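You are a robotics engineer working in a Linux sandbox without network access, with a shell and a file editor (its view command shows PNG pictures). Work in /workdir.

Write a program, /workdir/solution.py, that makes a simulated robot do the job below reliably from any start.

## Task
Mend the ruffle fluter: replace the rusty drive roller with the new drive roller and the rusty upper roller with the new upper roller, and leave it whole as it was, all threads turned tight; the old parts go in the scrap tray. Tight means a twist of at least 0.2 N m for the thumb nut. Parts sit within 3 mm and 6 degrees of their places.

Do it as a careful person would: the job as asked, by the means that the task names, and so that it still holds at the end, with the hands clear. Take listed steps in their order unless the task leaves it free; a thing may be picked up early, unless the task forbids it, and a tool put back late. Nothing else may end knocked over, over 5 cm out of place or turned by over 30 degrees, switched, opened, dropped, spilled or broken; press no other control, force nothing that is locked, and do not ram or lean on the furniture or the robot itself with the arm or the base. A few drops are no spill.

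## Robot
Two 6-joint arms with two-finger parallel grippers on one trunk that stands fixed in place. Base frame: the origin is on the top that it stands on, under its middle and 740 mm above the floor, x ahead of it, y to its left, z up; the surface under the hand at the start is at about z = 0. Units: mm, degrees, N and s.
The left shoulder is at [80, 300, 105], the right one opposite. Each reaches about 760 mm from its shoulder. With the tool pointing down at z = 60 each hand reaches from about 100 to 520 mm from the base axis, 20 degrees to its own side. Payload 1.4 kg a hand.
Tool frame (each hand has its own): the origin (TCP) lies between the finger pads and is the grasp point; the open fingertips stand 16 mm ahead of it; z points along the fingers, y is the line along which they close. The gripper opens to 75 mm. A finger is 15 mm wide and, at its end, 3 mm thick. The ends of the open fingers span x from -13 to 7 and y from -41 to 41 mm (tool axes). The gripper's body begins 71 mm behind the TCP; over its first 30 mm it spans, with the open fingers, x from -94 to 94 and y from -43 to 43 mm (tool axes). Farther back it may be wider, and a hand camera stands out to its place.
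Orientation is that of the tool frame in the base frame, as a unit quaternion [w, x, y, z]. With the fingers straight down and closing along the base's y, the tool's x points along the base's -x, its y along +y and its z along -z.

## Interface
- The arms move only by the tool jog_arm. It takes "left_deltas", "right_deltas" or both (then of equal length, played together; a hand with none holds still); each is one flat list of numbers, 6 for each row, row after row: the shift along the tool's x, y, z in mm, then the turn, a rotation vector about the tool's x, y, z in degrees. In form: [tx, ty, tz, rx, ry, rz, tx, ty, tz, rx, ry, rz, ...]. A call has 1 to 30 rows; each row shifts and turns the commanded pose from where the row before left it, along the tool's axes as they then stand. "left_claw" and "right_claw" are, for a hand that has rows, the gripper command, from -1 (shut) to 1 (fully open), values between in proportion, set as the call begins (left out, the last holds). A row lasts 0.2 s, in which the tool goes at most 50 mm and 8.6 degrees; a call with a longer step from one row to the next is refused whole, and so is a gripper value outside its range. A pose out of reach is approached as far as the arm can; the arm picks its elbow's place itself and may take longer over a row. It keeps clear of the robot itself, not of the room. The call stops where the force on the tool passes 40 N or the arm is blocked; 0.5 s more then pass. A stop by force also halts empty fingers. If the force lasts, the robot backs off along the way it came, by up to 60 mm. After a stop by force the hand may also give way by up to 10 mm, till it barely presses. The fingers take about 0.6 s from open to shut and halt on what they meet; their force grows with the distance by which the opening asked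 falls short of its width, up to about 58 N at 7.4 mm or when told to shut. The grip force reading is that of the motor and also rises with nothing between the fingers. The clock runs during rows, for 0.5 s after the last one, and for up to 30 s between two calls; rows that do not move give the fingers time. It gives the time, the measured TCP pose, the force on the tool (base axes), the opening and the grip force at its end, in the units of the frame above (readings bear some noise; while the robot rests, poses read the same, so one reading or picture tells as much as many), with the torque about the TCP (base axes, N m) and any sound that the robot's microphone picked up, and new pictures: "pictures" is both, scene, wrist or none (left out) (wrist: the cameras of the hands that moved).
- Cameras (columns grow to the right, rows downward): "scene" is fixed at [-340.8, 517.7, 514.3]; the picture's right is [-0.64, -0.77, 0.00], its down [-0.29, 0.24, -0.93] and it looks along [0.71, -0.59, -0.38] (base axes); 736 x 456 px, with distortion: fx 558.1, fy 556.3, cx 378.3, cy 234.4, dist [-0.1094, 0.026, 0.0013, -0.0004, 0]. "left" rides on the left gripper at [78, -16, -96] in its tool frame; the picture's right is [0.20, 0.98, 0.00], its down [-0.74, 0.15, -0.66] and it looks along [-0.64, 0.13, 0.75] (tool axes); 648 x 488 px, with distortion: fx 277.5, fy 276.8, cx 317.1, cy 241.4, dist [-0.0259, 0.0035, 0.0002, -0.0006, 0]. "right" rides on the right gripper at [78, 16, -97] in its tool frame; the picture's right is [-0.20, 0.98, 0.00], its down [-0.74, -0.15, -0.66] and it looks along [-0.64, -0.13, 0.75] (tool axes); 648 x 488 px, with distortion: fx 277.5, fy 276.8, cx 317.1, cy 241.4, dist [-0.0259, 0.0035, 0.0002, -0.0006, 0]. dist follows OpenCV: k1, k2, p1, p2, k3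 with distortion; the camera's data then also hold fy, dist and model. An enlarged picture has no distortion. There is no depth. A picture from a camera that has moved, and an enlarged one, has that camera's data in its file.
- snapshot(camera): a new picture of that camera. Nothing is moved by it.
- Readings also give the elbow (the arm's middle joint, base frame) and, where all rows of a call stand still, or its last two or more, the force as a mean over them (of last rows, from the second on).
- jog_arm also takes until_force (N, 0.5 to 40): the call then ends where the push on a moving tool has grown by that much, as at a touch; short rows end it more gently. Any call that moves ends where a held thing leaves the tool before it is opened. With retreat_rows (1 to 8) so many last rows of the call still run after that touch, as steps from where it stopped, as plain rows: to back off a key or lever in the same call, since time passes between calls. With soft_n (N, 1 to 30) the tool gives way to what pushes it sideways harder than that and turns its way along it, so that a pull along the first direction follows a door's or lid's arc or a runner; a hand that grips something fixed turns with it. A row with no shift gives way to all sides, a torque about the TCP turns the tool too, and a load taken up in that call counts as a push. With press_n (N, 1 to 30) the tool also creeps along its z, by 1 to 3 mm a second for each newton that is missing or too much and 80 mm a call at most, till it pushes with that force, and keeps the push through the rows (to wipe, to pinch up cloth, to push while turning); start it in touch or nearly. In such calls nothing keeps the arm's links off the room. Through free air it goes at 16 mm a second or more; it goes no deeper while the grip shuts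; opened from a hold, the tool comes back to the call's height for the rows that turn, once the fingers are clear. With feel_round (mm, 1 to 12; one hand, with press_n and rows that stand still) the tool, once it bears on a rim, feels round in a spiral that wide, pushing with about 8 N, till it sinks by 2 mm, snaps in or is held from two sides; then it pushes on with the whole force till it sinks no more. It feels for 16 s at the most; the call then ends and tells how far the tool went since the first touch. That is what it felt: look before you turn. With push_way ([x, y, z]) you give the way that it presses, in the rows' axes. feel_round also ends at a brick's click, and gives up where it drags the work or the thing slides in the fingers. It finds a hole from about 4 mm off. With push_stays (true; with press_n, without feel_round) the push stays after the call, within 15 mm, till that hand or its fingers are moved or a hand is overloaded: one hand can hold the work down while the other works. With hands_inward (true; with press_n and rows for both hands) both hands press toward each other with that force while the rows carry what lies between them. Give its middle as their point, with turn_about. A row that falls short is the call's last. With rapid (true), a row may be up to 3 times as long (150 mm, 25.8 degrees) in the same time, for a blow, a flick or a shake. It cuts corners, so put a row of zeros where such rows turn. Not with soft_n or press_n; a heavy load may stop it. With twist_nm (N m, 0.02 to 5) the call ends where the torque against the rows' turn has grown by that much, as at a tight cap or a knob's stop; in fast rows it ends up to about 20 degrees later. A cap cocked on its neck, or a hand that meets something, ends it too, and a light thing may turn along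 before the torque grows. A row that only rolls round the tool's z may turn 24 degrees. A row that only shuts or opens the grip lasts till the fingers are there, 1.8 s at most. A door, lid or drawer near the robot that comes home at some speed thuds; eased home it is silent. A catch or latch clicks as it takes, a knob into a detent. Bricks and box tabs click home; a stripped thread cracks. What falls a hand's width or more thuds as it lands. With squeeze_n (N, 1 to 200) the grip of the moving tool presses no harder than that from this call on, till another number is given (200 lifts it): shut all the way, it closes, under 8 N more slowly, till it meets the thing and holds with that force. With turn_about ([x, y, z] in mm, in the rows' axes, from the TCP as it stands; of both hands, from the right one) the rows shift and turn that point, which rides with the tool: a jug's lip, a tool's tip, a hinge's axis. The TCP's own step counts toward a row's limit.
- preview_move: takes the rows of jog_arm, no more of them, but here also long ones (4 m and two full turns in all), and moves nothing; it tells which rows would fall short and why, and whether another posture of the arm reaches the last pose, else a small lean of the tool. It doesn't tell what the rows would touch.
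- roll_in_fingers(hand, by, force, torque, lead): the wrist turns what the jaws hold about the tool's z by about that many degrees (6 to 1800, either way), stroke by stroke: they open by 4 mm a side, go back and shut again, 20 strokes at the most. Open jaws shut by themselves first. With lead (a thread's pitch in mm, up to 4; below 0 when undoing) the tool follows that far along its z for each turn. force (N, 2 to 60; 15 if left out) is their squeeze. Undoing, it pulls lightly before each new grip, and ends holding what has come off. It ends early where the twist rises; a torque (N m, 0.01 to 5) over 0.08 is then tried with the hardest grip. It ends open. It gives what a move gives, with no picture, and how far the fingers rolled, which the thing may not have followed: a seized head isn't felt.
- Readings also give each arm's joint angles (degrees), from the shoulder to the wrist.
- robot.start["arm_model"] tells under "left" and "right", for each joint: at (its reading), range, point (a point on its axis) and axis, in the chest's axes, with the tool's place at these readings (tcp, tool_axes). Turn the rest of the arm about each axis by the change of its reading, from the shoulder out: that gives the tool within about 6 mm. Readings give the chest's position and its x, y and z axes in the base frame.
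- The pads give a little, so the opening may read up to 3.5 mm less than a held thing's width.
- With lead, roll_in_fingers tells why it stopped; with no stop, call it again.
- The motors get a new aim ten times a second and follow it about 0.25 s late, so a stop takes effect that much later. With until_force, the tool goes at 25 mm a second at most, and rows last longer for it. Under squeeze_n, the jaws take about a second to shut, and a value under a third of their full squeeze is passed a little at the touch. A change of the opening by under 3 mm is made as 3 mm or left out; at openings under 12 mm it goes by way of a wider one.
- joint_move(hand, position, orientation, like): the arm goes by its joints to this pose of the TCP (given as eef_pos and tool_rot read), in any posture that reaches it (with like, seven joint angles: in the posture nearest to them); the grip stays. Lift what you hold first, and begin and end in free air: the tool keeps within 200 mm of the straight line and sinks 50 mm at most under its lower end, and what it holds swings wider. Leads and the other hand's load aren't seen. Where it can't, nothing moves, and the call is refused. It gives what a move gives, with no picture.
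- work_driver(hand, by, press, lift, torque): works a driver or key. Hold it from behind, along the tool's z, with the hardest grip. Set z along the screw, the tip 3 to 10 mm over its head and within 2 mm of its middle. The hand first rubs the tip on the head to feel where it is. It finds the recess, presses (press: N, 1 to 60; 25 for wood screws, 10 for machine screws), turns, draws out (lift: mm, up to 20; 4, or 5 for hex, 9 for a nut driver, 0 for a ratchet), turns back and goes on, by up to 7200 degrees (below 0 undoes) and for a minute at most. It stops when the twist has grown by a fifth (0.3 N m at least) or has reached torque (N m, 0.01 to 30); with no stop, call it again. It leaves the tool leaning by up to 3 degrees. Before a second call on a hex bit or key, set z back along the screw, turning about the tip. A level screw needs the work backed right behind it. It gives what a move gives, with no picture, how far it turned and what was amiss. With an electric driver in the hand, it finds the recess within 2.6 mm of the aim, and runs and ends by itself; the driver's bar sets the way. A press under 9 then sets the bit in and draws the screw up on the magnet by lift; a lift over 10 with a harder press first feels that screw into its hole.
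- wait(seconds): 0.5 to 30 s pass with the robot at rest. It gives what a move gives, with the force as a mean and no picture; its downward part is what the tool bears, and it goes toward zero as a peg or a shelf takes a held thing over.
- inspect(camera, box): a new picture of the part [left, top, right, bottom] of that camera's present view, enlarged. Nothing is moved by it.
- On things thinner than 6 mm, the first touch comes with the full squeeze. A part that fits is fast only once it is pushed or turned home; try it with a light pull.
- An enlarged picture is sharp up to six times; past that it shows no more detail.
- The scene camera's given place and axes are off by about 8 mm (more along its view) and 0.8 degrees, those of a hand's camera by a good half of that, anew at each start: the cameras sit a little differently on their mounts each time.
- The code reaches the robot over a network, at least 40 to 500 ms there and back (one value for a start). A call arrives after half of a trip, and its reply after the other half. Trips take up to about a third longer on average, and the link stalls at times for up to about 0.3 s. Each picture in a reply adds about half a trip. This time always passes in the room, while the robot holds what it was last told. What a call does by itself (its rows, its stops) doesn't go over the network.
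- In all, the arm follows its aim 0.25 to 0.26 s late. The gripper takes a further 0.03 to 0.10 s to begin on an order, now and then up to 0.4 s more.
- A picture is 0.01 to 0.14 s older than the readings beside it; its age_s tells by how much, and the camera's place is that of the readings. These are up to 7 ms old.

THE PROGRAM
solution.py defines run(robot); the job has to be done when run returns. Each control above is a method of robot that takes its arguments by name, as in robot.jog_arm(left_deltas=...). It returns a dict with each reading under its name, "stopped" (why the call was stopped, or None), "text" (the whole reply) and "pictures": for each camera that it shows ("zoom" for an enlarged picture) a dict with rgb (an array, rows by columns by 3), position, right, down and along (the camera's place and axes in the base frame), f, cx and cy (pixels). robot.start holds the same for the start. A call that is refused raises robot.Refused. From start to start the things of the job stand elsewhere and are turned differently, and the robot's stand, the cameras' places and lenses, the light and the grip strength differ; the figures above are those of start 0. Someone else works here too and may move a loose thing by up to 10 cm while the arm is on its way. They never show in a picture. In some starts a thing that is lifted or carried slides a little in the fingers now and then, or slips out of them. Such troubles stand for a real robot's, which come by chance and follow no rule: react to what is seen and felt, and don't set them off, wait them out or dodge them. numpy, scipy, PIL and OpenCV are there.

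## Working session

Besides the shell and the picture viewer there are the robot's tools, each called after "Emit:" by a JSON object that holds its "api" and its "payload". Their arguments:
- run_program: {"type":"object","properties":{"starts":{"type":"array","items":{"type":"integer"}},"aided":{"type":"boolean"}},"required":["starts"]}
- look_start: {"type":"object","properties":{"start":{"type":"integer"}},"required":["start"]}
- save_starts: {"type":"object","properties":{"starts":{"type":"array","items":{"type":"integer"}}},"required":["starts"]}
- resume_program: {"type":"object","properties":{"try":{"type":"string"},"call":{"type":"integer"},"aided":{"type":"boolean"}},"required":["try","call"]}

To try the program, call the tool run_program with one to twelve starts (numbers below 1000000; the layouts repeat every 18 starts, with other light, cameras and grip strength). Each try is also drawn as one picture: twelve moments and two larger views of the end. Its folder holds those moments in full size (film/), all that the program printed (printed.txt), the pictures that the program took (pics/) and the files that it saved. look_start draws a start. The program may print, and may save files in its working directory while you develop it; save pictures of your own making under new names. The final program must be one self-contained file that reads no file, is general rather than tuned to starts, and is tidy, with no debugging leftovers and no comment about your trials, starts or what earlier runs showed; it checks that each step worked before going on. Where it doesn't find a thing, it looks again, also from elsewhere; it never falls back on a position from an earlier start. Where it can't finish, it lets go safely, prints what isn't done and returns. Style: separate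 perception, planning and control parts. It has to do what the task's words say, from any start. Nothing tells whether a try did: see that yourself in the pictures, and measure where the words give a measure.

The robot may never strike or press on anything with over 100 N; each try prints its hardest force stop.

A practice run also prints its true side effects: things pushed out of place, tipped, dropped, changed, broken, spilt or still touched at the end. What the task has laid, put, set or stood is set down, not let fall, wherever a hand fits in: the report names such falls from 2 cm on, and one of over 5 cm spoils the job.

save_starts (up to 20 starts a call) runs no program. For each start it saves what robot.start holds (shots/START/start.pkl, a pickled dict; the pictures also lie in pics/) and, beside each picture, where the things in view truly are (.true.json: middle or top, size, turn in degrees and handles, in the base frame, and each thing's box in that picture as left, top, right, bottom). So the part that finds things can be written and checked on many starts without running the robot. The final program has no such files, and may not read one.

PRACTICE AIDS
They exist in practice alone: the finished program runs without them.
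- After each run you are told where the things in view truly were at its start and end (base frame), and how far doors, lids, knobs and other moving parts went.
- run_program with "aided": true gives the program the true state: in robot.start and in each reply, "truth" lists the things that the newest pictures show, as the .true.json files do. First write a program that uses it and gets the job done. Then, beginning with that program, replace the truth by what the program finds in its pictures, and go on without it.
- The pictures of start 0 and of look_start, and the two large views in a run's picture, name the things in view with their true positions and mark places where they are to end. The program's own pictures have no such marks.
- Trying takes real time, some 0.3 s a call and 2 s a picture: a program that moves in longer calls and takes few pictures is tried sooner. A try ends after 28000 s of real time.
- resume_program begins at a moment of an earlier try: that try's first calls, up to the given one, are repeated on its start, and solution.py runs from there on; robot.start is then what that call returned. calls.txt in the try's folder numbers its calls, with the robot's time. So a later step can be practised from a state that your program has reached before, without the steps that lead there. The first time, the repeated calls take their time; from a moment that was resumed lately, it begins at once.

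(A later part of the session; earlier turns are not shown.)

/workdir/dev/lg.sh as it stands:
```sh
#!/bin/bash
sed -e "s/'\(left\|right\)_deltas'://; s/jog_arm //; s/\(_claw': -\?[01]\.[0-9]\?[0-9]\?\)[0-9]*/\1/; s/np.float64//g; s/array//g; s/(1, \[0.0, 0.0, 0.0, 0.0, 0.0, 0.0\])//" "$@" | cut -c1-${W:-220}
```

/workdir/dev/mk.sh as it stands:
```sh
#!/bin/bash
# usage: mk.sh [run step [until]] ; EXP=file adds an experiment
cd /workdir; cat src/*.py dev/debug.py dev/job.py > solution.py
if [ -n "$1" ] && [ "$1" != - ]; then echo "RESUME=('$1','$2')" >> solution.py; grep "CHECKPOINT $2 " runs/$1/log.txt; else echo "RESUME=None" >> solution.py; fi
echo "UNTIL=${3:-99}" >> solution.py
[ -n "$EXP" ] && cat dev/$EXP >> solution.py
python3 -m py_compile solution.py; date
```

```bash
cd /workdir && git add -A >/dev/null && git commit -qm "first whole job" && dev/mk.sh
```

```text
bash: git: command not found
```

Emit:
{"api": "run_program", "payload": {"starts": [6,0], "aided": true}}

```text
start 6: the program ran to its end; ended at 41 s after 31 calls; force stops 0; side effects: none; picture: runs/015_start6/film.png
truly, at the start (base frame, mm): new drive roller middle [290.0, 249.0, 35.0], turned -167.0 degrees; new upper roller middle [366.0, 277.0, 35.0], turned -167.0 degrees; fluter yoke middle [310.0, 0.0, 101.0], turned -90.0 degrees; thumb nut middle [289.0, 74.0, 112.0], turned -90.0 degrees; thumb nut middle [331.0, -74.0, 112.0], turned -90.0 degrees; rusty drive roller middle [310.0, -10.0, 52.0], turned 179.0 degrees; rusty upper roller middle [310.0, 0.0, 80.0], turned -177.0 degrees; scrap tray top [310.0, -290.0, 4.0], turned -90.0 degrees; roller cradle middle [326.0, 268.0, 19.0], turned -77.0 degrees; scrap tray middle [310.0, -290.0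, 15.0], turned -90.0 degrees; leaflet middle [559.0, 47.0, 133.0], turned -95.0 degrees; fabric remnant middle [345.0, 610.0, 15.0], turned -88.0 degrees; fabric remnant middle [345.0, -610.0, 15.0], turned -93.0 degrees; fabric remnant middle [625.0, 610.0, 15.0], turned -91.0 degrees; fabric remnant middle [625.0, -610.0, 15.0], turned -87.0 degrees
truly, at the end (base frame, mm): new drive roller middle [290.0, 249.0, 35.0], turned -167.0 degrees; new upper roller middle [366.0, 277.0, 35.0], turned -167.0 degrees; fluter yoke middle [310.0, 0.0, 101.0], turned -90.0 degrees; thumb nut middle [289.0, 74.0, 112.0], turned -90.0 degrees; thumb nut middle [331.0, -74.0, 112.0], turned -90.0 degrees; rusty drive roller middle [310.0, -10.0, 52.0], turned 179.0 degrees; rusty upper roller middle [310.0, 0.0, 80.0], turned -177.0 degrees; scrap tray top [310.0, -290.0, 4.0], turned -90.0 degrees; roller cradle middle [326.0, 268.0, 19.0], turned -77.0 degrees; scrap tray middle [310.0, -290.0, 15.0], turned -90.0 degrees; leaflet middle [559.0, 47.0, 133.0], turned -95.0 degrees; fabric remnant middle [345.0, -610.0, 15.0], turned -93.0 degrees; fabric remnant middle [345.0, 610.0, 15.0], turned -88.0 degrees; fabric remnant middle [625.0, -610.0, 15.0], turned -87.0 degrees

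start 0: the program ran to its end; ended at 40 s after 31 calls; force stops 0; side effects: none; picture: runs/015_start0/film.png
truly, at the start (base frame, mm): new drive roller middle [200.0, 175.0, 35.0], turned 168.0 degrees; new upper roller middle [280.0, 168.0, 35.0], turned 168.0 degrees; fluter yoke middle [310.0, -100.0, 101.0], turned -90.0 degrees; thumb nut middle [289.0, -26.0, 112.0], turned -90.0 degrees; thumb nut middle [331.0, -174.0, 112.0], turned -90.0 degrees; rusty drive roller middle [310.0, -110.0, 52.0], turned 179.0 degrees; rusty upper roller middle [310.0, -100.0, 80.0], turned -177.0 degrees; scrap tray top [310.0, -390.0, 4.0], turned -90.0 degrees; scrap tray middle [310.0, -390.0, 15.0], turned -90.0 degrees; roller cradle middle [240.0, 177.0, 19.0], turned -102.0 degrees; fabric remnant middle [345.0, 510.0, 15.0], turned -88.0 degrees; leaflet middle [579.0, -70.0, 133.0], turned -83.0 degrees; fabric remnant middle [625.0, 510.0, 15.0], turned -91.0 degrees; notions box middle [80.0, 572.0, 60.0], turned 0.0 degrees; fabric remnant middle [345.0, -710.0, 15.0], turned -93.0 degrees
truly, at the end (base frame, mm): new drive roller middle [200.0, 175.0, 35.0], turned 168.0 degrees; new upper roller middle [280.0, 168.0, 35.0], turned 168.0 degrees; fluter yoke middle [310.0, -100.0, 101.0], turned -90.0 degrees; thumb nut middle [289.0, -26.0, 112.0], turned -90.0 degrees; thumb nut middle [331.0, -174.0, 112.0], turned -90.0 degrees; rusty drive roller middle [310.0, -110.0, 52.0], turned 179.0 degrees; rusty upper roller middle [310.0, -100.0, 80.0], turned -177.0 degrees; scrap tray top [310.0, -390.0, 4.0], turned -90.0 degrees; roller cradle middle [240.0, 177.0, 19.0], turned -102.0 degrees; scrap tray middle [310.0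, -390.0, 15.0], turned -90.0 degrees; leaflet middle [579.0, -70.0, 133.0], turned -83.0 degrees; fabric remnant middle [345.0, 510.0, 15.0], turned -88.0 degrees; fabric remnant middle [345.0, -710.0, 15.0], turned -93.0 degrees
```

```bash
cd /workdir; for d in runs/015*; do echo $d; W=170 dev/lg.sh $d/log.txt | grep -v "^  #" | head -90; done
```

```text
runs/015_start0
  fit1 score 0.94 n164 f345 d[-2.5 -1.4  3.8 -0.3  0.1  0.2] sd[0.2 0.1 0.3 0.2 0.2 0.2] 0.0s
cal True [-2.49 -1.42  3.76 -0.3   0.1   0.17]
[Patch(x=(305.3807297429581), y=(-114.04871972025114), yaw=5.440331935882568, length=132.54312133789062, width=52.1450080871582)]
  fit2 score 0.84 n719 f278 d[ 8.1 10.1  3.4 -1.3  1.4 -2.7] sd[0.1 0.2 0.2 0.1 0.1 0.1] 1.8s
[[ 1.    0.    0.   -0.79]
 [-0.    1.   -0.    0.5 ]
 [-0.    0.    1.    0.61]
 [ 0.    0.    0.    1.  ]]
  fit3 score 0.85 n574 f278 d[-8.  -2.5  2.8 -0.1  0.4 -0. ] sd[0.1 0.1 0.2 0.1 0.1 0.1] 0.6s
  fit4 score 0.78 n557 f278 d[ 2.2 -1.6  2.  -0.2 -0.4  0.1] sd[0.1 0.2 0.2 0.1 0.1 0.1] 0.5s
[[0.9781476007338057, 0.20791169081775934, 0.0, -70.0], [-0.20791169081775934, 0.9781476007338057, 0.0, 277.0], [0.0, 0.0, 1.0, 0.0], [0.0, 0.0, 0.0, 1.0]] {'new drive ro
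runs/015_start6
  fit1 score 0.94 n164 f344 d[ 0.9  3.9 -2.5 -0.2 -0.1 -0. ] sd[0.2 0.1 0.3 0.2 0.2 0.2] 0.0s
cal True [ 0.87  3.86 -2.55 -0.16 -0.09 -0.03]
[Patch(x=(298.48258970253255), y=(-1.3481691915461624), yaw=-2.3859405517578125, length=155.2819061279297, width=50.039913177490234)]
  fit2 score 0.84 n706 f278 d[ 8.4  1.2 -1.7 -0.3  1.1  0.4] sd[0.1 0.1 0.2 0.1 0.1 0.1] 1.8s
[[ 1.   -0.    0.    0.04]
 [ 0.    1.    0.   -0.06]
 [-0.   -0.    1.    0.23]
 [ 0.    0.    0.    1.  ]]
  fit3 score 0.82 n601 f278 d[-0.2  1.7  1.  -0.1  0.2  0.2] sd[0.1 0.1 0.2 0.1 0.1 0.1] 0.6s
  fit4 score 0.77 n600 f278 d[-2.1  0.1  1.  -0.2  0.4 -0.2] sd[0.1 0.2 0.2 0.1 0.1 0.1] 0.5s
[[0.9743700647852352, -0.22495105434386498, 0.0, 16.0], [0.22495105434386498, 0.9743700647852352, 0.0, 268.0], [0.0, 0.0, 1.0, 0.0], [0.0, 0.0, 0.0, 1.0]] {'new drive rol
```

```bash
cd /workdir && wc -l src/*.py dev/*.py dev/*.sh && cat dev/mk.sh dev/lg.sh dev/debug.py dev/job.py
```

```text
   102 src/a_geom.py
   114 src/b_models.py
   268 src/c_vision.py
   151 src/d_scene.py
    93 src/e_kin.py
    90 src/f_plan.py
   220 src/g_arm.py
   320 src/h_job.py
    12 src/z_run.py
    26 dev/arm0.py
    43 dev/base.py
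    27 dev/bundle.py
     9 dev/chk.py
    17 dev/common.py
    63 dev/debug.py
    21 dev/dims0.py
    14 dev/dims1.py
    20 dev/e1.py
    32 dev/e10.py
    13 dev/e11.py
    13 dev/e2.py
    22 dev/e3.py
    15 dev/e4.py
    16 dev/e5.py
    36 dev/e6.py
    26 dev/e7.py
    16 dev/e8.py
    10 dev/e9.py
    17 dev/fing0.py
    52 dev/fing1.py
    57 dev/job.py
    26 dev/lib.py
    11 dev/mont.py
    14 dev/reach.py
     8 dev/t1.py
    15 dev/t10.py
    24 dev/t11.py
    20 dev/t2.py
    13 dev/t3.py
     9 dev/t4.py
    11 dev/t5.py
     9 dev/t6.py
    10 dev/t7.py
    24 dev/t8.py
    14 dev/t9.py
   132 dev/vis0.py
     2 dev/lg.sh
     7 dev/mk.sh
  2284 total
#!/bin/bash
# usage: mk.sh [run step [until]] ; EXP=file adds an experiment
cd /workdir; cat src/*.py dev/debug.py dev/job.py > solution.py
if [ -n "$1" ] && [ "$1" != - ]; then echo "RESUME=('$1','$2')" >> solution.py; grep "CHECKPOINT $2 " runs/$1/log.txt; else echo "RESUME=None" >> solution.py; fi
echo "UNTIL=${3:-99}" >> solution.py
[ -n "$EXP" ] && cat dev/$EXP >> solution.py
python3 -m py_compile solution.py; date
#!/bin/bash
sed -e "s/'\(left\|right\)_deltas'://; s/jog_arm //; s/\(_claw': -\?[01]\.[0-9]\?[0-9]\?\)[0-9]*/\1/; s/np.float64//g; s/array//g; s/(1, \[0.0, 0.0, 0.0, 0.0, 0.0, 0.0\])//" "$@" | cut -c1-${W:-220}

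# ---- development hooks
import pickle as _pk, os as _os, time as _time
_LOG=open('log.txt','w')
np.set_printoptions(suppress=True,linewidth=200,precision=2)
class Spy:
    def __init__(s,robot): s._r=robot;s.start=robot.start;s.Refused=robot.Refused;s.n=0;s.last=robot.start
    def __getattr__(s,name):
        f=getattr(s._r,name)
        def call(**kw):
            o=f(**kw);s.n+=1;_rec(s.n,name,kw,o)
            if 'truth' in o: s.truth=o['truth']
            if name not in('snapshot','inspect'):
                s.last=o;h='left' if 'left_deltas' in kw or kw.get('hand')=='left' else 'right'
                extra=[l for l in o['text'].split('\n') if not l.startswith(('left_','right_','chest','time_s')) and 'joints allow' not in l]
                k={a:(b if 'deltas' not in a else (len(b)//6,np.reshape(b,(-1,6)).sum(0).round(1).tolist())) for a,b in kw.items()}
                log(f"  #{s.n} t{o.get('time_s')} {name} {k} -> p{o.get(h+'_eef_pos')} F{o.get(h+'_contact_force')} M{o.get(h+'_ft_torque')} op{o.get(h+'_opening')} g{o.get(h+'_gripper_force')} {o['stopped'] or ''} {' | '.join(extra)}")
            else: s.pic=next(iter(o['pictures'].values()))
            return o
        return call
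def _rec(n,name,kw,o):
    _os.makedirs('rec',exist_ok=True);o=dict(o)
    if o.get('pictures'): o['pictures']={k:{**p,'rgb':cv2.imencode('.jpg',np.asarray(p['rgb']),[1,97,cv2.IMWRITE_JPEG_SAMPLING_FACTOR,cv2.IMWRITE_JPEG_SAMPLING_FACTOR_444])[1]} for k,p in o['pictures'].items()}
    _pk.dump((name,kw,o),open(f'rec/{n:04d}.pkl','wb'))
def _enc(o,seen):
    if isinstance(o,Spy): return ('@robot',)
    if isinstance(o,tuple) and hasattr(o,'_fields'): return ('@nt',type(o).__name__,[_enc(x,seen) for x in o])
    if isinstance(o,(list,tuple)): return ('@seq',type(o).__name__,[_enc(x,seen) for x in o])
    if isinstance(o,dict): return ('@dict',[(k,_enc(v,seen)) for k,v in o.items()])
    if type(o).__module__==Spy.__module__ and hasattr(o,'__dict__'):
        if id(o) in seen: return ('@ref',id(o))
        seen.add(id(o));return ('@obj',id(o),type(o).__name__,[(k,_enc(v,seen)) for k,v in o.__dict__.items()])
    return ('@raw',o)
def _dec(e,robot,seen):
    k=e[0]
    if k=='@robot': return robot
    if k=='@nt': return globals()[e[1]](*[_dec(x,robot,seen) for x in e[2]])
    if k=='@seq': return {'list':list,'tuple':tuple}[e[1]](_dec(x,robot,seen) for x in e[2])
    if k=='@dict': return {a:_dec(v,robot,seen) for a,v in e[1]}
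    if k=='@ref': return seen[e[1]]
    if k=='@obj':
        o=seen[e[1]]=object.__new__(globals()[e[2]])
        for a,v in e[3]: o.__dict__[a]=_dec(v,robot,seen)
        return o
    return e[1]
def save(robot,name,state):
    _os.makedirs('ck',exist_ok=True);log(f'CHECKPOINT {name} call {robot.n}')
    _pk.dump((robot.n,robot.start,_N[0],_enc(state,set())),open(f'ck/{name}.pkl','wb'))
def load(robot,run,name):
    robot.n,robot.start,_N[0],e=_pk.load(open(f'/workdir/runs/{run}/ck/{name}.pkl','rb'));return _dec(e,robot,{})
def log(*a): print(*a,file=_LOG,flush=True)
_match=match;_edges_of=edges_of;_N=[0]
def edges_of(view,solids,others=()):
    f=_edges_of(view,solids,others);f.args=([tuple(s) for s in solids],[tuple(s) for s in others]);return f
def match(view,edges_at,prior,cov):
    t=_time.time();m=_match(view,edges_at,prior,cov);_N[0]+=1;_os.makedirs('fits',exist_ok=True)
    log(f'  fit{_N[0]} score {m.score:.2f} n{m.count} f{view.focal:.0f} d{twist_of(inverse(prior)@m.pose).round(1)} sd{np.sqrt(np.diag(m.covariance)).round(1)} {_time.time()-t:.1f}s')
    im=((view.rgb/255.)**.7*255).astype(np.uint8)
    for p in edges_at(m.pose).pixels: cv2.circle(im,tuple((p*8).astype(int)),8,(0,255,255),-1,cv2.LINE_AA,3)
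    cv2.imwrite(f'fits/{_N[0]:03d}.jpg',im[...,::-1])
    if hasattr(edges_at,'args'):
        _pk.dump(dict(png=cv2.imencode('.png',view.rgb)[1],free=cv2.imencode('.png',view.free)[1],f=view.focal,c=view.centre,args=edges_at.args,prior=prior,cov=cov,found=tuple(m)),open(f'fits/{_N[0]:03d}.pkl','wb'))
    return m

# ---- development runner
_DEPTH=[0]
def _short(a):
    if isinstance(a,(Arm,)): return a.hand
    if isinstance(a,Thing): return a.name
    if isinstance(a,np.ndarray): return str(twist_of(a).round(1).tolist()) if a.shape==(4,4) else str(a.round(1).tolist())
    if isinstance(a,float): return f'{a:.1f}'
    if isinstance(a,(View,)): return 'view'
    if isinstance(a,tuple): return '('+','.join(_short(x) for x in a)+')'
    return str(a)
_ORG=[None]
def _truth(job,th):
    r=job.arms[0].robot;T=getattr(r,'truth',None)
    if not T or th.pose is None: return ''
    if _ORG[0] is None: _ORG[0]=_origin(job)
    key={'yoke':'fluter yoke','cradle':'roller cradle'}.get(th.name,'thumb nut' if 'nut' in th.name else th.name)
    c=apply(th.pose,(th.low+th.high)/2)+_ORG[0]
    c=[(np.linalg.norm(c-t['centre']),(c-t['centre']).round(1).tolist(),t['tilt']) for t in T if t['name']==key and 'centre' in t]
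    return f' err{min(c)[1]} tilt{min(c)[2]}' if c else ' (no truth)'
def _origin(job):
    o=inverse(job.arms[0].belief.robot_frame)[:3,3];return np.array([260 if o[0]<285 else 310,50*round(o[1]/50),0])
def _wrap(name):
    f=getattr(Job,name)
    def g(self,*a,**k):
        quiet=name in('anchor','spot','gauge','check_held','swing','use','sight')
        if not quiet: log('>'*(_DEPTH[0]+1),name,*map(_short,a))
        _DEPTH[0]+=1
        try: o=f(self,*a,**k)
        except Trouble as e:
            log('!!',name,e);raise
        finally: _DEPTH[0]-=1
        th=[x for x in a if isinstance(x,Thing)]
        if name in('spot','gauge','sight','seat') and th: log('  =',name,th[0].name,_short(o),_short(th[0].pose),_truth(self,th[0]),('grip '+_short(th[0].grip)) if th[0].holder else '')
        return o
    setattr(Job,name,g)
for _n,_f in list(Job.__dict__.items()):
    if callable(_f) and not _n.startswith('_') and _n!='steps': _wrap(_n)
_steps=Job.steps
def run_dev(robot,resume=None,until=99):
    robot=Spy(robot);first=0;job=None
    if resume: job,first=load(robot,*resume)
    init=Job.__init__
    def steps(self):
        def mk(i,step):
            def go():
                if i<first or i>until: return
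                save(robot,str(i),(self,i));step()
            return go
        return [(n,mk(i,s)) for i,(n,s) in enumerate(_steps(self))]
    Job.steps=steps
    if job is not None:
        def init(self,r): self.__dict__=job.__dict__
        Job.__init__=init
    _run(robot)
_run=run
def run(robot): run_dev(robot,RESUME,UNTIL)
```

```bash
cd /workdir && cat src/a_geom.py src/b_models.py src/c_vision.py
```

```text
"""Mends the ruffle fluter: both rusty rollers go to the scrap tray, the new ones take their places.

Lengths are in mm and angles in degrees. Poses are 4x4 matrices. The bench frame is that of the
bolted-down fluter: origin under its middle, y along the rollers (the knob at -y), z up.
"""
from collections import namedtuple
from functools import partial

import cv2
import numpy as np
from scipy.spatial.transform import Rotation


# ================================================================ geometry

def turn(degrees):
    """Rotation matrix of a rotation vector."""
    return cv2.Rodrigues(np.radians(np.asarray(degrees, float)))[0]


def turn_of(matrix):
    """Rotation vector of a rotation matrix or a pose."""
    return np.degrees(Rotation.from_matrix(matrix[:3, :3]).as_rotvec())


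def angle_of(matrix):
    return np.linalg.norm(turn_of(matrix))


def pose(at=(0, 0, 0), rotation=None):
    result = np.eye(4)
    result[:3, 3] = at
    if rotation is not None:
        result[:3, :3] = rotation
    return result


def inverse(p):
    return pose(-p[:3, :3].T @ p[:3, 3], p[:3, :3].T)


def apply(p, points):
    return np.asarray(points, float) @ p[:3, :3].T + p[:3, 3]


def from_twist(twist):
    return pose(twist[:3], turn(twist[3:]))


def twist_of(p):
    return np.r_[p[:3, 3], turn_of(p)]


def adjoint(p):
    """Carries small twists from the frame of a pose to its parent frame."""
    r = p[:3, :3]
    return np.block([[r, np.radians(np.cross(p[:3, 3], r.T).T)], [np.zeros((3, 3)), r]])


def flat(x, y, z=0.0, yaw=0.0):
    return pose((x, y, z), turn((0, 0, yaw)))


def raised(p, height):
    return pose((0, 0, height)) @ p


def yaw_of(p):
    return np.degrees(np.arctan2(-p[0, 1], p[1, 1]))


def unit(vector):
    return vector / (np.linalg.norm(vector, axis=-1, keepdims=True) + 1e-12)


def angle_between(a, b):
    return np.degrees(np.arccos(np.clip(unit(a) @ unit(b), -1, 1)))


def swing(a, b):
    """The least rotation that brings direction a to direction b."""
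    return turn(unit(np.cross(a, b)) * angle_between(a, b))


def box_corners(low, high):
    return np.array([(x, y, z) for x in (low[0], high[0]) for y in (low[1], high[1]) for z in (low[2], high[2])], float)


def spread(*deviations):
    """Covariance of independent errors."""
    return np.diag(np.square(np.array(deviations, float)))


def hand_down(at, yaw=0.0, lean=0.0, toward=None):
    """Tool pose with the fingers down, leaning so that they point toward an azimuth.

    At yaw 0 the jaws close along y and the camera looks along +x.
    """
    azimuth = np.radians(yaw if toward is None else toward)
    leaning = turn(lean * np.array([np.sin(azimuth), -np.cos(azimuth), 0]))
    return pose(at, leaning @ turn((0, 0, yaw)) @ np.diag([-1.0, 1.0, -1.0]))


# ================================================================ perception: what things look like

COLOURS = {
    "table": (130, 128, 115), "black": (32, 32, 32), "red": (125, 25, 28), "brass": (135, 98, 25),
    "steel": (175, 175, 170), "rust": (78, 38, 26), "rusty knob": (50, 26, 22),
    "wood": (155, 103, 52), "blue": (38, 75, 125),
}
MATERIALS = list(COLOURS)


def shade(rgb):
    """Log brightness and two log chroma channels: steps in them hardly depend on the light."""
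    log = np.log(np.asarray(rgb, np.float32) + 12)
    return np.stack([log.mean(-1), 1.5 * (log[..., 0] - log[..., 1]), log[..., 1] - log[..., 2]], -1)


SHADES = shade(list(COLOURS.values()))

Solid = namedtuple("Solid", "round pose half material bevel")


def block(xs, ys, zs, material, bevel=0.5):
    spans = np.array([xs, ys, zs], float)
    return Solid(False, pose(spans.mean(1)), np.ptp(spans, axis=1) / 2, MATERIALS.index(material), bevel)


def peg(x, y, zs, diameter, material):
    """An upright cylinder."""
    half = np.array([diameter, diameter, np.ptp(zs)]) / 2
    return Solid(True, pose((x, y, np.mean(zs))), half, MATERIALS.index(material), 0)


def shaft(ys, diameter, material):
    """A cylinder on the y axis."""
    return peg(0, 0, ys, diameter, material)._replace(pose=pose((0, np.mean(ys), 0), turn((90, 0, 0))))


def placed(solids, where):
    return [solid._replace(pose=where @ solid.pose) for solid in solids]


STUDS = {"left": (-21, 74), "right": (21, -74)}
POST_TOP, PLATE_TOP, STUD_TOP = 89, 95, 107
NUT_HEIGHT = 34


def frame_shape():
    solids = [block((-49.7, 49.7), (-99.7, 99.7), (0, 15.5), "black", 2.5)]
    for end in (-1, 1):
        ys = (61 * end, 85 * end)
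        solids += [block((-30, 30), ys, (15, 47), "black"),
                   block((-30, -5.5), ys, (47, POST_TOP), "black"),
                   block((5.5, 30), ys, (47, POST_TOP), "black"),
                   block((-12, 12), (95 * end, 121.8 * end), (0, 6.5), "black"),
                   peg(0, 112 * end, (6.5, 9), 9, "steel")]
    return solids + [peg(x, y, (POST_TOP, STUD_TOP), 6, "steel") for x, y in STUDS.values()]


def yoke_shape():
    """Origin: the middle of the plane that its feet stand on."""
    solids = [block((-7.8, 7.8), (-68, 68), (12.5, 24), "red", 1.5)]
    for end in (-1, 1):
        solids += [block((-30, 30), (61.5 * end, 85 * end), (0, 6), "red"),
                   block((-8, 8), (63 * end, 72 * end), (6, 18), "red", 1)]
    return solids


def nut_shape():
    """Origin: the mouth of its thread."""
    return [peg(0, 0, (0, 24), 13.8, "brass"), peg(0, 0, (24, NUT_HEIGHT), 25.2, "brass")]


def roller_shape(material, knob=None, mirrored=None):
    """Origin: the middle of the fluted barrel. The barrel's end faces, if polished, mirror another material."""
    solids = [shaft((-59.2, 59.2), 27.8, material), shaft((59, 85), 10, material),
              shaft((-92 if knob else -85, -59), 10, material)]
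    if knob:
        solids.append(shaft((-104, -92), 44.5, knob))
    if mirrored:
        solids += [shaft((59.2 * end, 59.25 * end), 27.9, mirrored) for end in (-1, 1)]
    return solids


def cradle_shape():
    solids = [block((-75, 75), (-100, 100), (0, 8), "wood")]
    for end in (-1, 1):
        ys = (66 * end, 80 * end)
        solids.append(block((-59, 59), ys, (8, 30), "wood"))
        solids += [block((x - 3, x + 3), ys, (30, 37), "wood") for x in (-49, -31, 31, 49)]
    return solids


def tray_shape():
    solids = [block((-108, 108), (-123, 123), (0, 4), "blue")]
    for end in (-1, 1):
        solids += [block((105 * end, 110 * end), (-120, 120), (0, 30), "blue", 1.5),
                   block((-105, 105), (120 * end, 125 * end), (0, 30), "blue", 1.5)]
    return solids


# The outline of the finger at +y as its camera sees it, with y counted from its pad.
FINGER_OUTLINE = np.array([(7.9, 19.2, -45), (7.3, 6.5, -12.9), (6.7, 2, 14.8), (5.4, -0.2, 15.2),
                           (-4.2, -0.4, 14.8), (-16.5, -0.4, 1), (-36, 0, -22)])
FINGER_HULLS = [np.array([(8, 0, 16), (8, 2.5, 16), (-5, 0, 16), (-5, 2.5, 16), (8, 0, -13), (8, 7, -13),
                          (-30, 0, -13), (-30, 7, -13)]),
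                np.array([(8, 0, -13), (8, 7, -13), (-30, 0, -13), (-30, 7, -13), (9, 0, -65), (9, 29, -65),
                          (-94, 0, -55), (-94, 35, -55)])]
GRIPPER_HULL = np.array([(x, y, z) for x in (-94, 8) for y in (-75, 75) for z in (-68, -105)])


def on_finger(points, side, opening):
    return (points + (0, opening / 2, 0)) * (1, side, 1)


# ================================================================ perception: finding them in pictures

Edges = namedtuple("Edges", "points pixels normals steps")
Match = namedtuple("Match", "pose covariance score count")
Sighting = namedtuple("Sighting", "match where lever expected")


def camera_pose(picture):
    axes = np.c_[picture["right"], picture["down"], picture["along"]]
    return pose(picture["position"], Rotation.from_matrix(axes).as_matrix())


class View:
    """A picture without distortion. Points and poses given to it are in the camera's frame."""

    def __init__(self, picture):
        rgb = np.asarray(picture["rgb"])
        self.size = np.array(rgb.shape[1::-1])
        self.focal = picture["f"]
        self.centre = np.array([picture["cx"], picture["cy"]]) - 0.5
        if picture.get("dist") is not None:
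            given, wanted = (np.array([[self.focal, 0, self.centre[0]], [0, fy, self.centre[1]], [0, 0, 1]])
                             for fy in (picture["fy"], self.focal))
            maps = cv2.initUndistortRectifyMap(given, np.asarray(picture["dist"], float), None, wanted,
                                               rgb.shape[1::-1], cv2.CV_32FC1)
            rgb = cv2.remap(rgb, *maps, cv2.INTER_LINEAR, borderMode=cv2.BORDER_REPLICATE)
        self.rgb = rgb
        self.free = np.ones(rgb.shape[:2], np.uint8)
        self._blurred = {}

    def blurred(self, sigma):
        if sigma not in self._blurred:
            self._blurred[sigma] = cv2.GaussianBlur(shade(self.rgb), (0, 0), sigma)
        return self._blurred[sigma]

    def project(self, points):
        return self.focal * points[..., :2] / np.maximum(points[..., 2:], 1) + self.centre

    def rays(self, pixels):
        return np.c_[(pixels - self.centre) / self.focal, np.ones(len(pixels))]

    def shows(self, points):
        pixels = self.project(points)
        inside = (points[:, 2] > 15) & (pixels > 3).all(1) & (pixels < self.size - 4).all(1)
        column, row = np.clip(pixels, 0, self.size - 1).astype(int).T
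        return inside & (self.free[row, column] > 0)

    def hide_gripper(self, tool, opening):
        hulls = [on_finger(hull, side, opening) for hull in FINGER_HULLS for side in (-1, 1)]
        for hull in hulls + [GRIPPER_HULL]:
            corners = cv2.convexHull(self.project(apply(tool, hull)).astype(np.int32))
            cv2.fillConvexPoly(self.free, corners, 0)
            cv2.polylines(self.free, [corners], True, 0, int(self.focal / 70))


def sample(image, pixels):
    pixels = pixels.astype(np.float32)
    return cv2.remap(image, pixels[..., 0], pixels[..., 1], cv2.INTER_LINEAR, borderMode=cv2.BORDER_REPLICATE)


def cast(solids, rays):
    """For rays from the camera: at what multiple of itself each meets a solid, and which (-1: none)."""
    nearest, hit = np.full(len(rays), np.inf), np.full(len(rays), -1)
    for index, solid in enumerate(solids):
        eye, way = inverse(solid.pose)[:3, 3], rays @ solid.pose[:3, :3] + 1e-12
        low, high = (-solid.half - eye) / way, (solid.half - eye) / way
        enter, leave = np.minimum(low, high).max(1), np.maximum(low, high).min(1)
        if solid.round:
            a, b = (way[:, :2] ** 2).sum(1), way[:, :2] @ eye[:2]
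            root = np.sqrt(np.maximum(b * b - a * (eye[:2] @ eye[:2] - solid.half[0] ** 2), 0))
            enter, leave = np.maximum(enter, (-b - root) / a), np.minimum(leave, (-b + root) / a)
        closer = (enter < leave) & (enter > 0) & (enter < nearest)
        nearest[closer], hit[closer] = enter[closer], index
    return nearest, hit


def outline(solid, spacing):
    """Rows of (point on a contour of the solid, its tangent, the shift that its bevel causes)."""
    eye, half = inverse(solid.pose)[:3, 3], solid.half
    pieces = [np.zeros((0, 9))]

    def add_line(middle, axis, shift):
        count = max(2, int(2 * half[axis] / spacing))
        rows = np.tile(np.r_[middle, np.eye(3)[axis], shift], (count, 1))
        rows[:, axis] = ((np.arange(count) + 0.5) / count * 2 - 1) * (half[axis] - solid.bevel)
        pieces.append(rows)

    if solid.round:
        angles = np.linspace(0, 2 * np.pi, max(20, int(2 * np.pi * half[0] / spacing)), endpoint=False)
        cos, sin, zero = np.cos(angles), np.sin(angles), 0 * angles
        opening = np.arccos(min(1, half[0] / np.hypot(eye[0], eye[1])))
        for side in (-1, 1):
            pieces.append(np.c_[np.c_[cos, sin, side + zero] * half, -sin, cos, zero, zero, zero, zero])
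            angle = np.arctan2(eye[1], eye[0]) + side * opening
            add_line(half * (np.cos(angle), np.sin(angle), 0), 2, np.zeros(3))
    else:
        for axis in range(3):
            for signs in ((-1, -1), (-1, 1), (1, -1), (1, 1)):
                corner = np.insert(np.array(signs, float), axis, 0)
                if (corner * eye > half).sum() == 1:
                    out = unit(np.cross(np.eye(3)[axis], corner * half - eye))
                    out *= np.sign(out @ corner)
                    add_line(corner * half, axis, out * solid.bevel * (1 - out @ corner))
    rows = np.vstack(pieces).reshape(-1, 3, 3) @ solid.pose[:3, :3].T
    rows[:, 0] += solid.pose[:3, 3]
    return rows


def normals_at(view, points, tangents):
    along = unit(view.project(points + 0.01 * tangents) - view.project(points))
    return np.c_[along[:, 1], -along[:, 0]]


def visible_edges(view, solids, others, spacing=2.0):
    """The contours of the solids that part two materials in this view, with the step in shade to expect."""
    outlines = [outline(solid, spacing) for solid in solids]
    owner = np.concatenate([np.full(len(rows), index) for index, rows in enumerate(outlines)])
    rows = np.vstack(outlines)
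    shown = view.shows(rows[:, 0])
    owner, (points, tangents, shifts) = owner[shown], rows[shown].transpose(1, 0, 2)
    pixels, normals = view.project(points), normals_at(view, points, tangents)
    aside = normals * view.focal / points[:, 2:]
    everything = solids + others
    depth, hit = cast(everything, np.vstack([points, view.rays(pixels - aside), view.rays(pixels + aside)]))
    hit = hit.reshape(3, -1)[1:]
    before, after = np.array([solid.material for solid in everything] + [0])[hit]
    keep = (depth[:len(points)] > 1 - 0.4 / points[:, 2]) & (before != after) & (hit == owner).any(0)
    points = (points + shifts)[keep]
    return Edges(points, view.project(points), normals[keep], (SHADES[after] - SHADES[before])[keep])


def finger_edges(view, tool, opening):
    starts, ways = FINGER_OUTLINE[:-1], np.diff(FINGER_OUTLINE, axis=0)
    counts = np.maximum(3, np.linalg.norm(ways, axis=1) // 1.5).astype(int)
    line = np.vstack([start + way * ((np.arange(count) + 0.5) / count)[:, None]
                      for start, way, count in zip(starts, ways, counts)])
    points = apply(tool, np.vstack([on_finger(line, side, opening) for side in (-1, 1)]))
    tangents = np.vstack([np.repeat(ways, counts, 0) * (-side, -1, -side) for side in (-1, 1)]) @ tool[:3, :3].T
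    shown = view.shows(points)
    points, tangents = points[shown], tangents[shown]
    steps = np.tile(SHADES[0] - SHADES[1], (len(points), 1))
    return Edges(points, view.project(points), normals_at(view, points, tangents), steps)


def edge_strength(gradients, steps, sigma):
    """How well the gradients (per pixel, across each edge) agree with the expected steps: 0 to 1."""
    along = np.einsum("nkc,nc->nk", gradients, unit(steps))
    agreement = np.clip(along / (np.linalg.norm(gradients, axis=2) + 1e-6), 0, 1)
    return along * agreement ** 2 * 5 * np.hypot(sigma, 1) / np.linalg.norm(steps, axis=1)[:, None]


def edge_candidates(view, edges, reach):
    """Offsets (in pixels, along the normals) and weights of the steps found near each expected edge."""
    sigma = 1 if reach < 14 else 2
    offsets = np.arange(-reach - 2, reach + 3)
    line = sample(view.blurred(sigma), edges.pixels[:, None] + offsets[:, None] * edges.normals[:, None])
    strength = edge_strength((line[:, 2:] - line[:, :-2]) / 2, edges.steps, sigma)
    left, middle, right = strength[:, :-2], strength[:, 1:-1], strength[:, 2:]
    peak = (middle > left) & (middle >= right) & (middle > 0.15)
    fraction = np.where(peak, 0.5 * (left - right) / np.minimum(left + right - 2 * middle, -1e-9), 0)
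    return offsets[2:-2] + fraction, np.where(peak, np.tanh(middle), 0)


def best_shift(view, edges_at, guess, reach):
    """Slides the outline across the picture, by up to reach mm, to where it meets the most edges."""
    edges = edges_at(guess)
    if len(edges.points) < 12:
        return guess, 0.0
    edges = Edges(*(field[::1 + len(field) // 250] for field in edges))
    scale = view.focal / np.median(edges.points[:, 2])
    sigma = max(1, round(scale * max(0.6, reach / 30)))
    ticks = np.arange(0, reach * scale + sigma, 1.5 * sigma)
    shifts = np.stack(np.meshgrid(*[np.r_[-ticks[:0:-1], ticks]] * 2), -1).reshape(-1, 2)
    pixels = edges.pixels[:, None] + shifts
    across = sigma * edges.normals[:, None]
    gradients = (sample(view.blurred(sigma), pixels + across) - sample(view.blurred(sigma), pixels - across))
    scores = np.tanh(edge_strength(gradients / (2 * sigma), edges.steps, sigma)).mean(0)
    best = (scores * (1 - 0.1 * (shifts ** 2).sum(1) / (reach * scale) ** 2)).argmax()
    middle = edges.pixels.mean(0)
    return pose(rotation=swing(*view.rays(np.array([middle, middle + shifts[best]])))) @ guess, scores[best]


def refine(view, edges_at, start, prior, covariance, reaches):
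    """Moves a pose till its edges lie on those of the picture, holding it to the prior as the covariance says."""
    stiffness, current = np.linalg.inv(covariance), start
    for reach in reaches:
        edges = edges_at(current)
        points, rows = edges.points, np.arange(len(edges.points))
        if len(points) < 12:
            return Match(prior, covariance, 0.0, len(points))
        scale = view.focal / np.median(points[:, 2])
        span = int(max(3, reach * scale))
        offsets, weights = edge_candidates(view, edges, span)
        slope = np.c_[edges.normals, -(edges.normals * points[:, :2]).sum(1) / points[:, 2]]
        slope = slope * view.focal / points[:, 2:] @ current[:3, :3]
        jacobian = np.c_[slope, np.radians(np.cross(apply(inverse(current), points), slope))]
        drift, step = twist_of(inverse(prior) @ current), np.zeros(6)
        for width in np.geomspace(0.7 * span, max(1, 0.25 * span), 6):
            support = weights / (1 + ((offsets - (jacobian @ step)[:, None]) / width) ** 2) ** 2
            chosen = rows, support.argmax(1)
            weighted = jacobian.T * support[chosen] / (width ** 2 + (0.5 * scale) ** 2)
            information = weighted @ jacobian + stiffness
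            step = np.linalg.solve(information, weighted @ offsets[chosen] - stiffness @ drift)
        current = current @ from_twist(step)
    agrees = (weights[chosen] > 0.2) & (np.abs(offsets[chosen] - jacobian @ step) < max(1.2, 0.7 * scale))
    return Match(current, np.linalg.inv(information), agrees.mean(), len(points))


def match(view, edges_at, prior, covariance):
    """The pose near the prior that explains the picture best; a doubtful prior is tried from several starts."""
    points = edges_at(prior).points
    if len(points) < 12:
        return Match(prior, covariance, 0.0, len(points))
    lever = adjoint(inverse(pose(points.mean(0))) @ prior)[:2]
    doubt = np.sqrt(np.trace(lever @ covariance @ lever.T))
    reaches = (7, 5, 3, 2, 1.2) if doubt > 4 else (3.5, 2, 1.2)
    best = refine(view, edges_at, prior, prior, covariance, reaches)
    draws = np.random.default_rng(0).multivariate_normal(np.zeros(6), covariance, 6 if doubt > 4 else 2)
    for draw in [np.zeros(6), *draws]:
        if best.score > 0.88:
            break
        start = best_shift(view, edges_at, prior @ from_twist(draw), min(45, 2 + 3 * doubt))[0]
        found = refine(view, edges_at, start, prior, covariance, reaches)
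        if found.score > best.score + 0.02:
            best = found
    return best


def edges_of(view, solids, others=()):
    return lambda where: visible_edges(view, placed(solids, where), list(others))


Patch = namedtuple("Patch", "x y yaw length width")


def colour_mask(view, material):
    """The pixels whose hue, with the colour cast taken out, is nearest to the material's."""
    shades = view.blurred(1)
    plain = (np.linalg.norm(shades[..., 1:], axis=2) < 0.6) & (shades[..., 0] > 4.2) & (view.free > 0)
    cast_by_light = np.median(shades[plain], axis=0)[1:] - SHADES[0, 1:] if plain.sum() > 500 else 0
    distances = np.linalg.norm(shades[..., None, 1:] - cast_by_light - SHADES[:, 1:], axis=3)
    names = [name for name in MATERIALS if name.startswith(material)]
    return np.isin(distances.argmin(2), [MATERIALS.index(name) for name in names]) & (view.free > 0)


def patches(view, camera, material, height, least_area):
    """Patches of a material, as if they lay level at that height; the largest come first."""
    cell, count = 2.0, 500
    corner = camera[:2, 3] - cell * count / 2
    grid = np.stack([*np.meshgrid(*(corner[:, None] + cell * np.arange(count))), np.full((count, count), height)], -1)
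    points = apply(inverse(camera), grid.reshape(-1, 3))
    shown = view.shows(points)
    column, row = view.project(points[shown]).round().astype(int).T
    level = np.zeros(count * count, np.uint8)
    level[shown] = colour_mask(view, material)[row, column]
    level = cv2.morphologyEx(level.reshape(count, count), cv2.MORPH_OPEN, np.ones((3, 3), np.uint8))
    level = cv2.morphologyEx(level, cv2.MORPH_CLOSE, np.ones((5, 5), np.uint8))
    found = []
    contours = cv2.findContours(level, cv2.RETR_EXTERNAL, cv2.CHAIN_APPROX_SIMPLE)[0]
    for contour in sorted(contours, key=cv2.contourArea, reverse=True):
        if cv2.contourArea(contour) * cell ** 2 >= least_area:
            middle, (width, length), yaw = cv2.minAreaRect(contour)
            if width > length:
                width, length, yaw = length, width, yaw + 90
            found.append(Patch(*(corner + cell * np.array(middle)), (yaw + 90) % 180 - 90, length * cell, width * cell))
    return found
```

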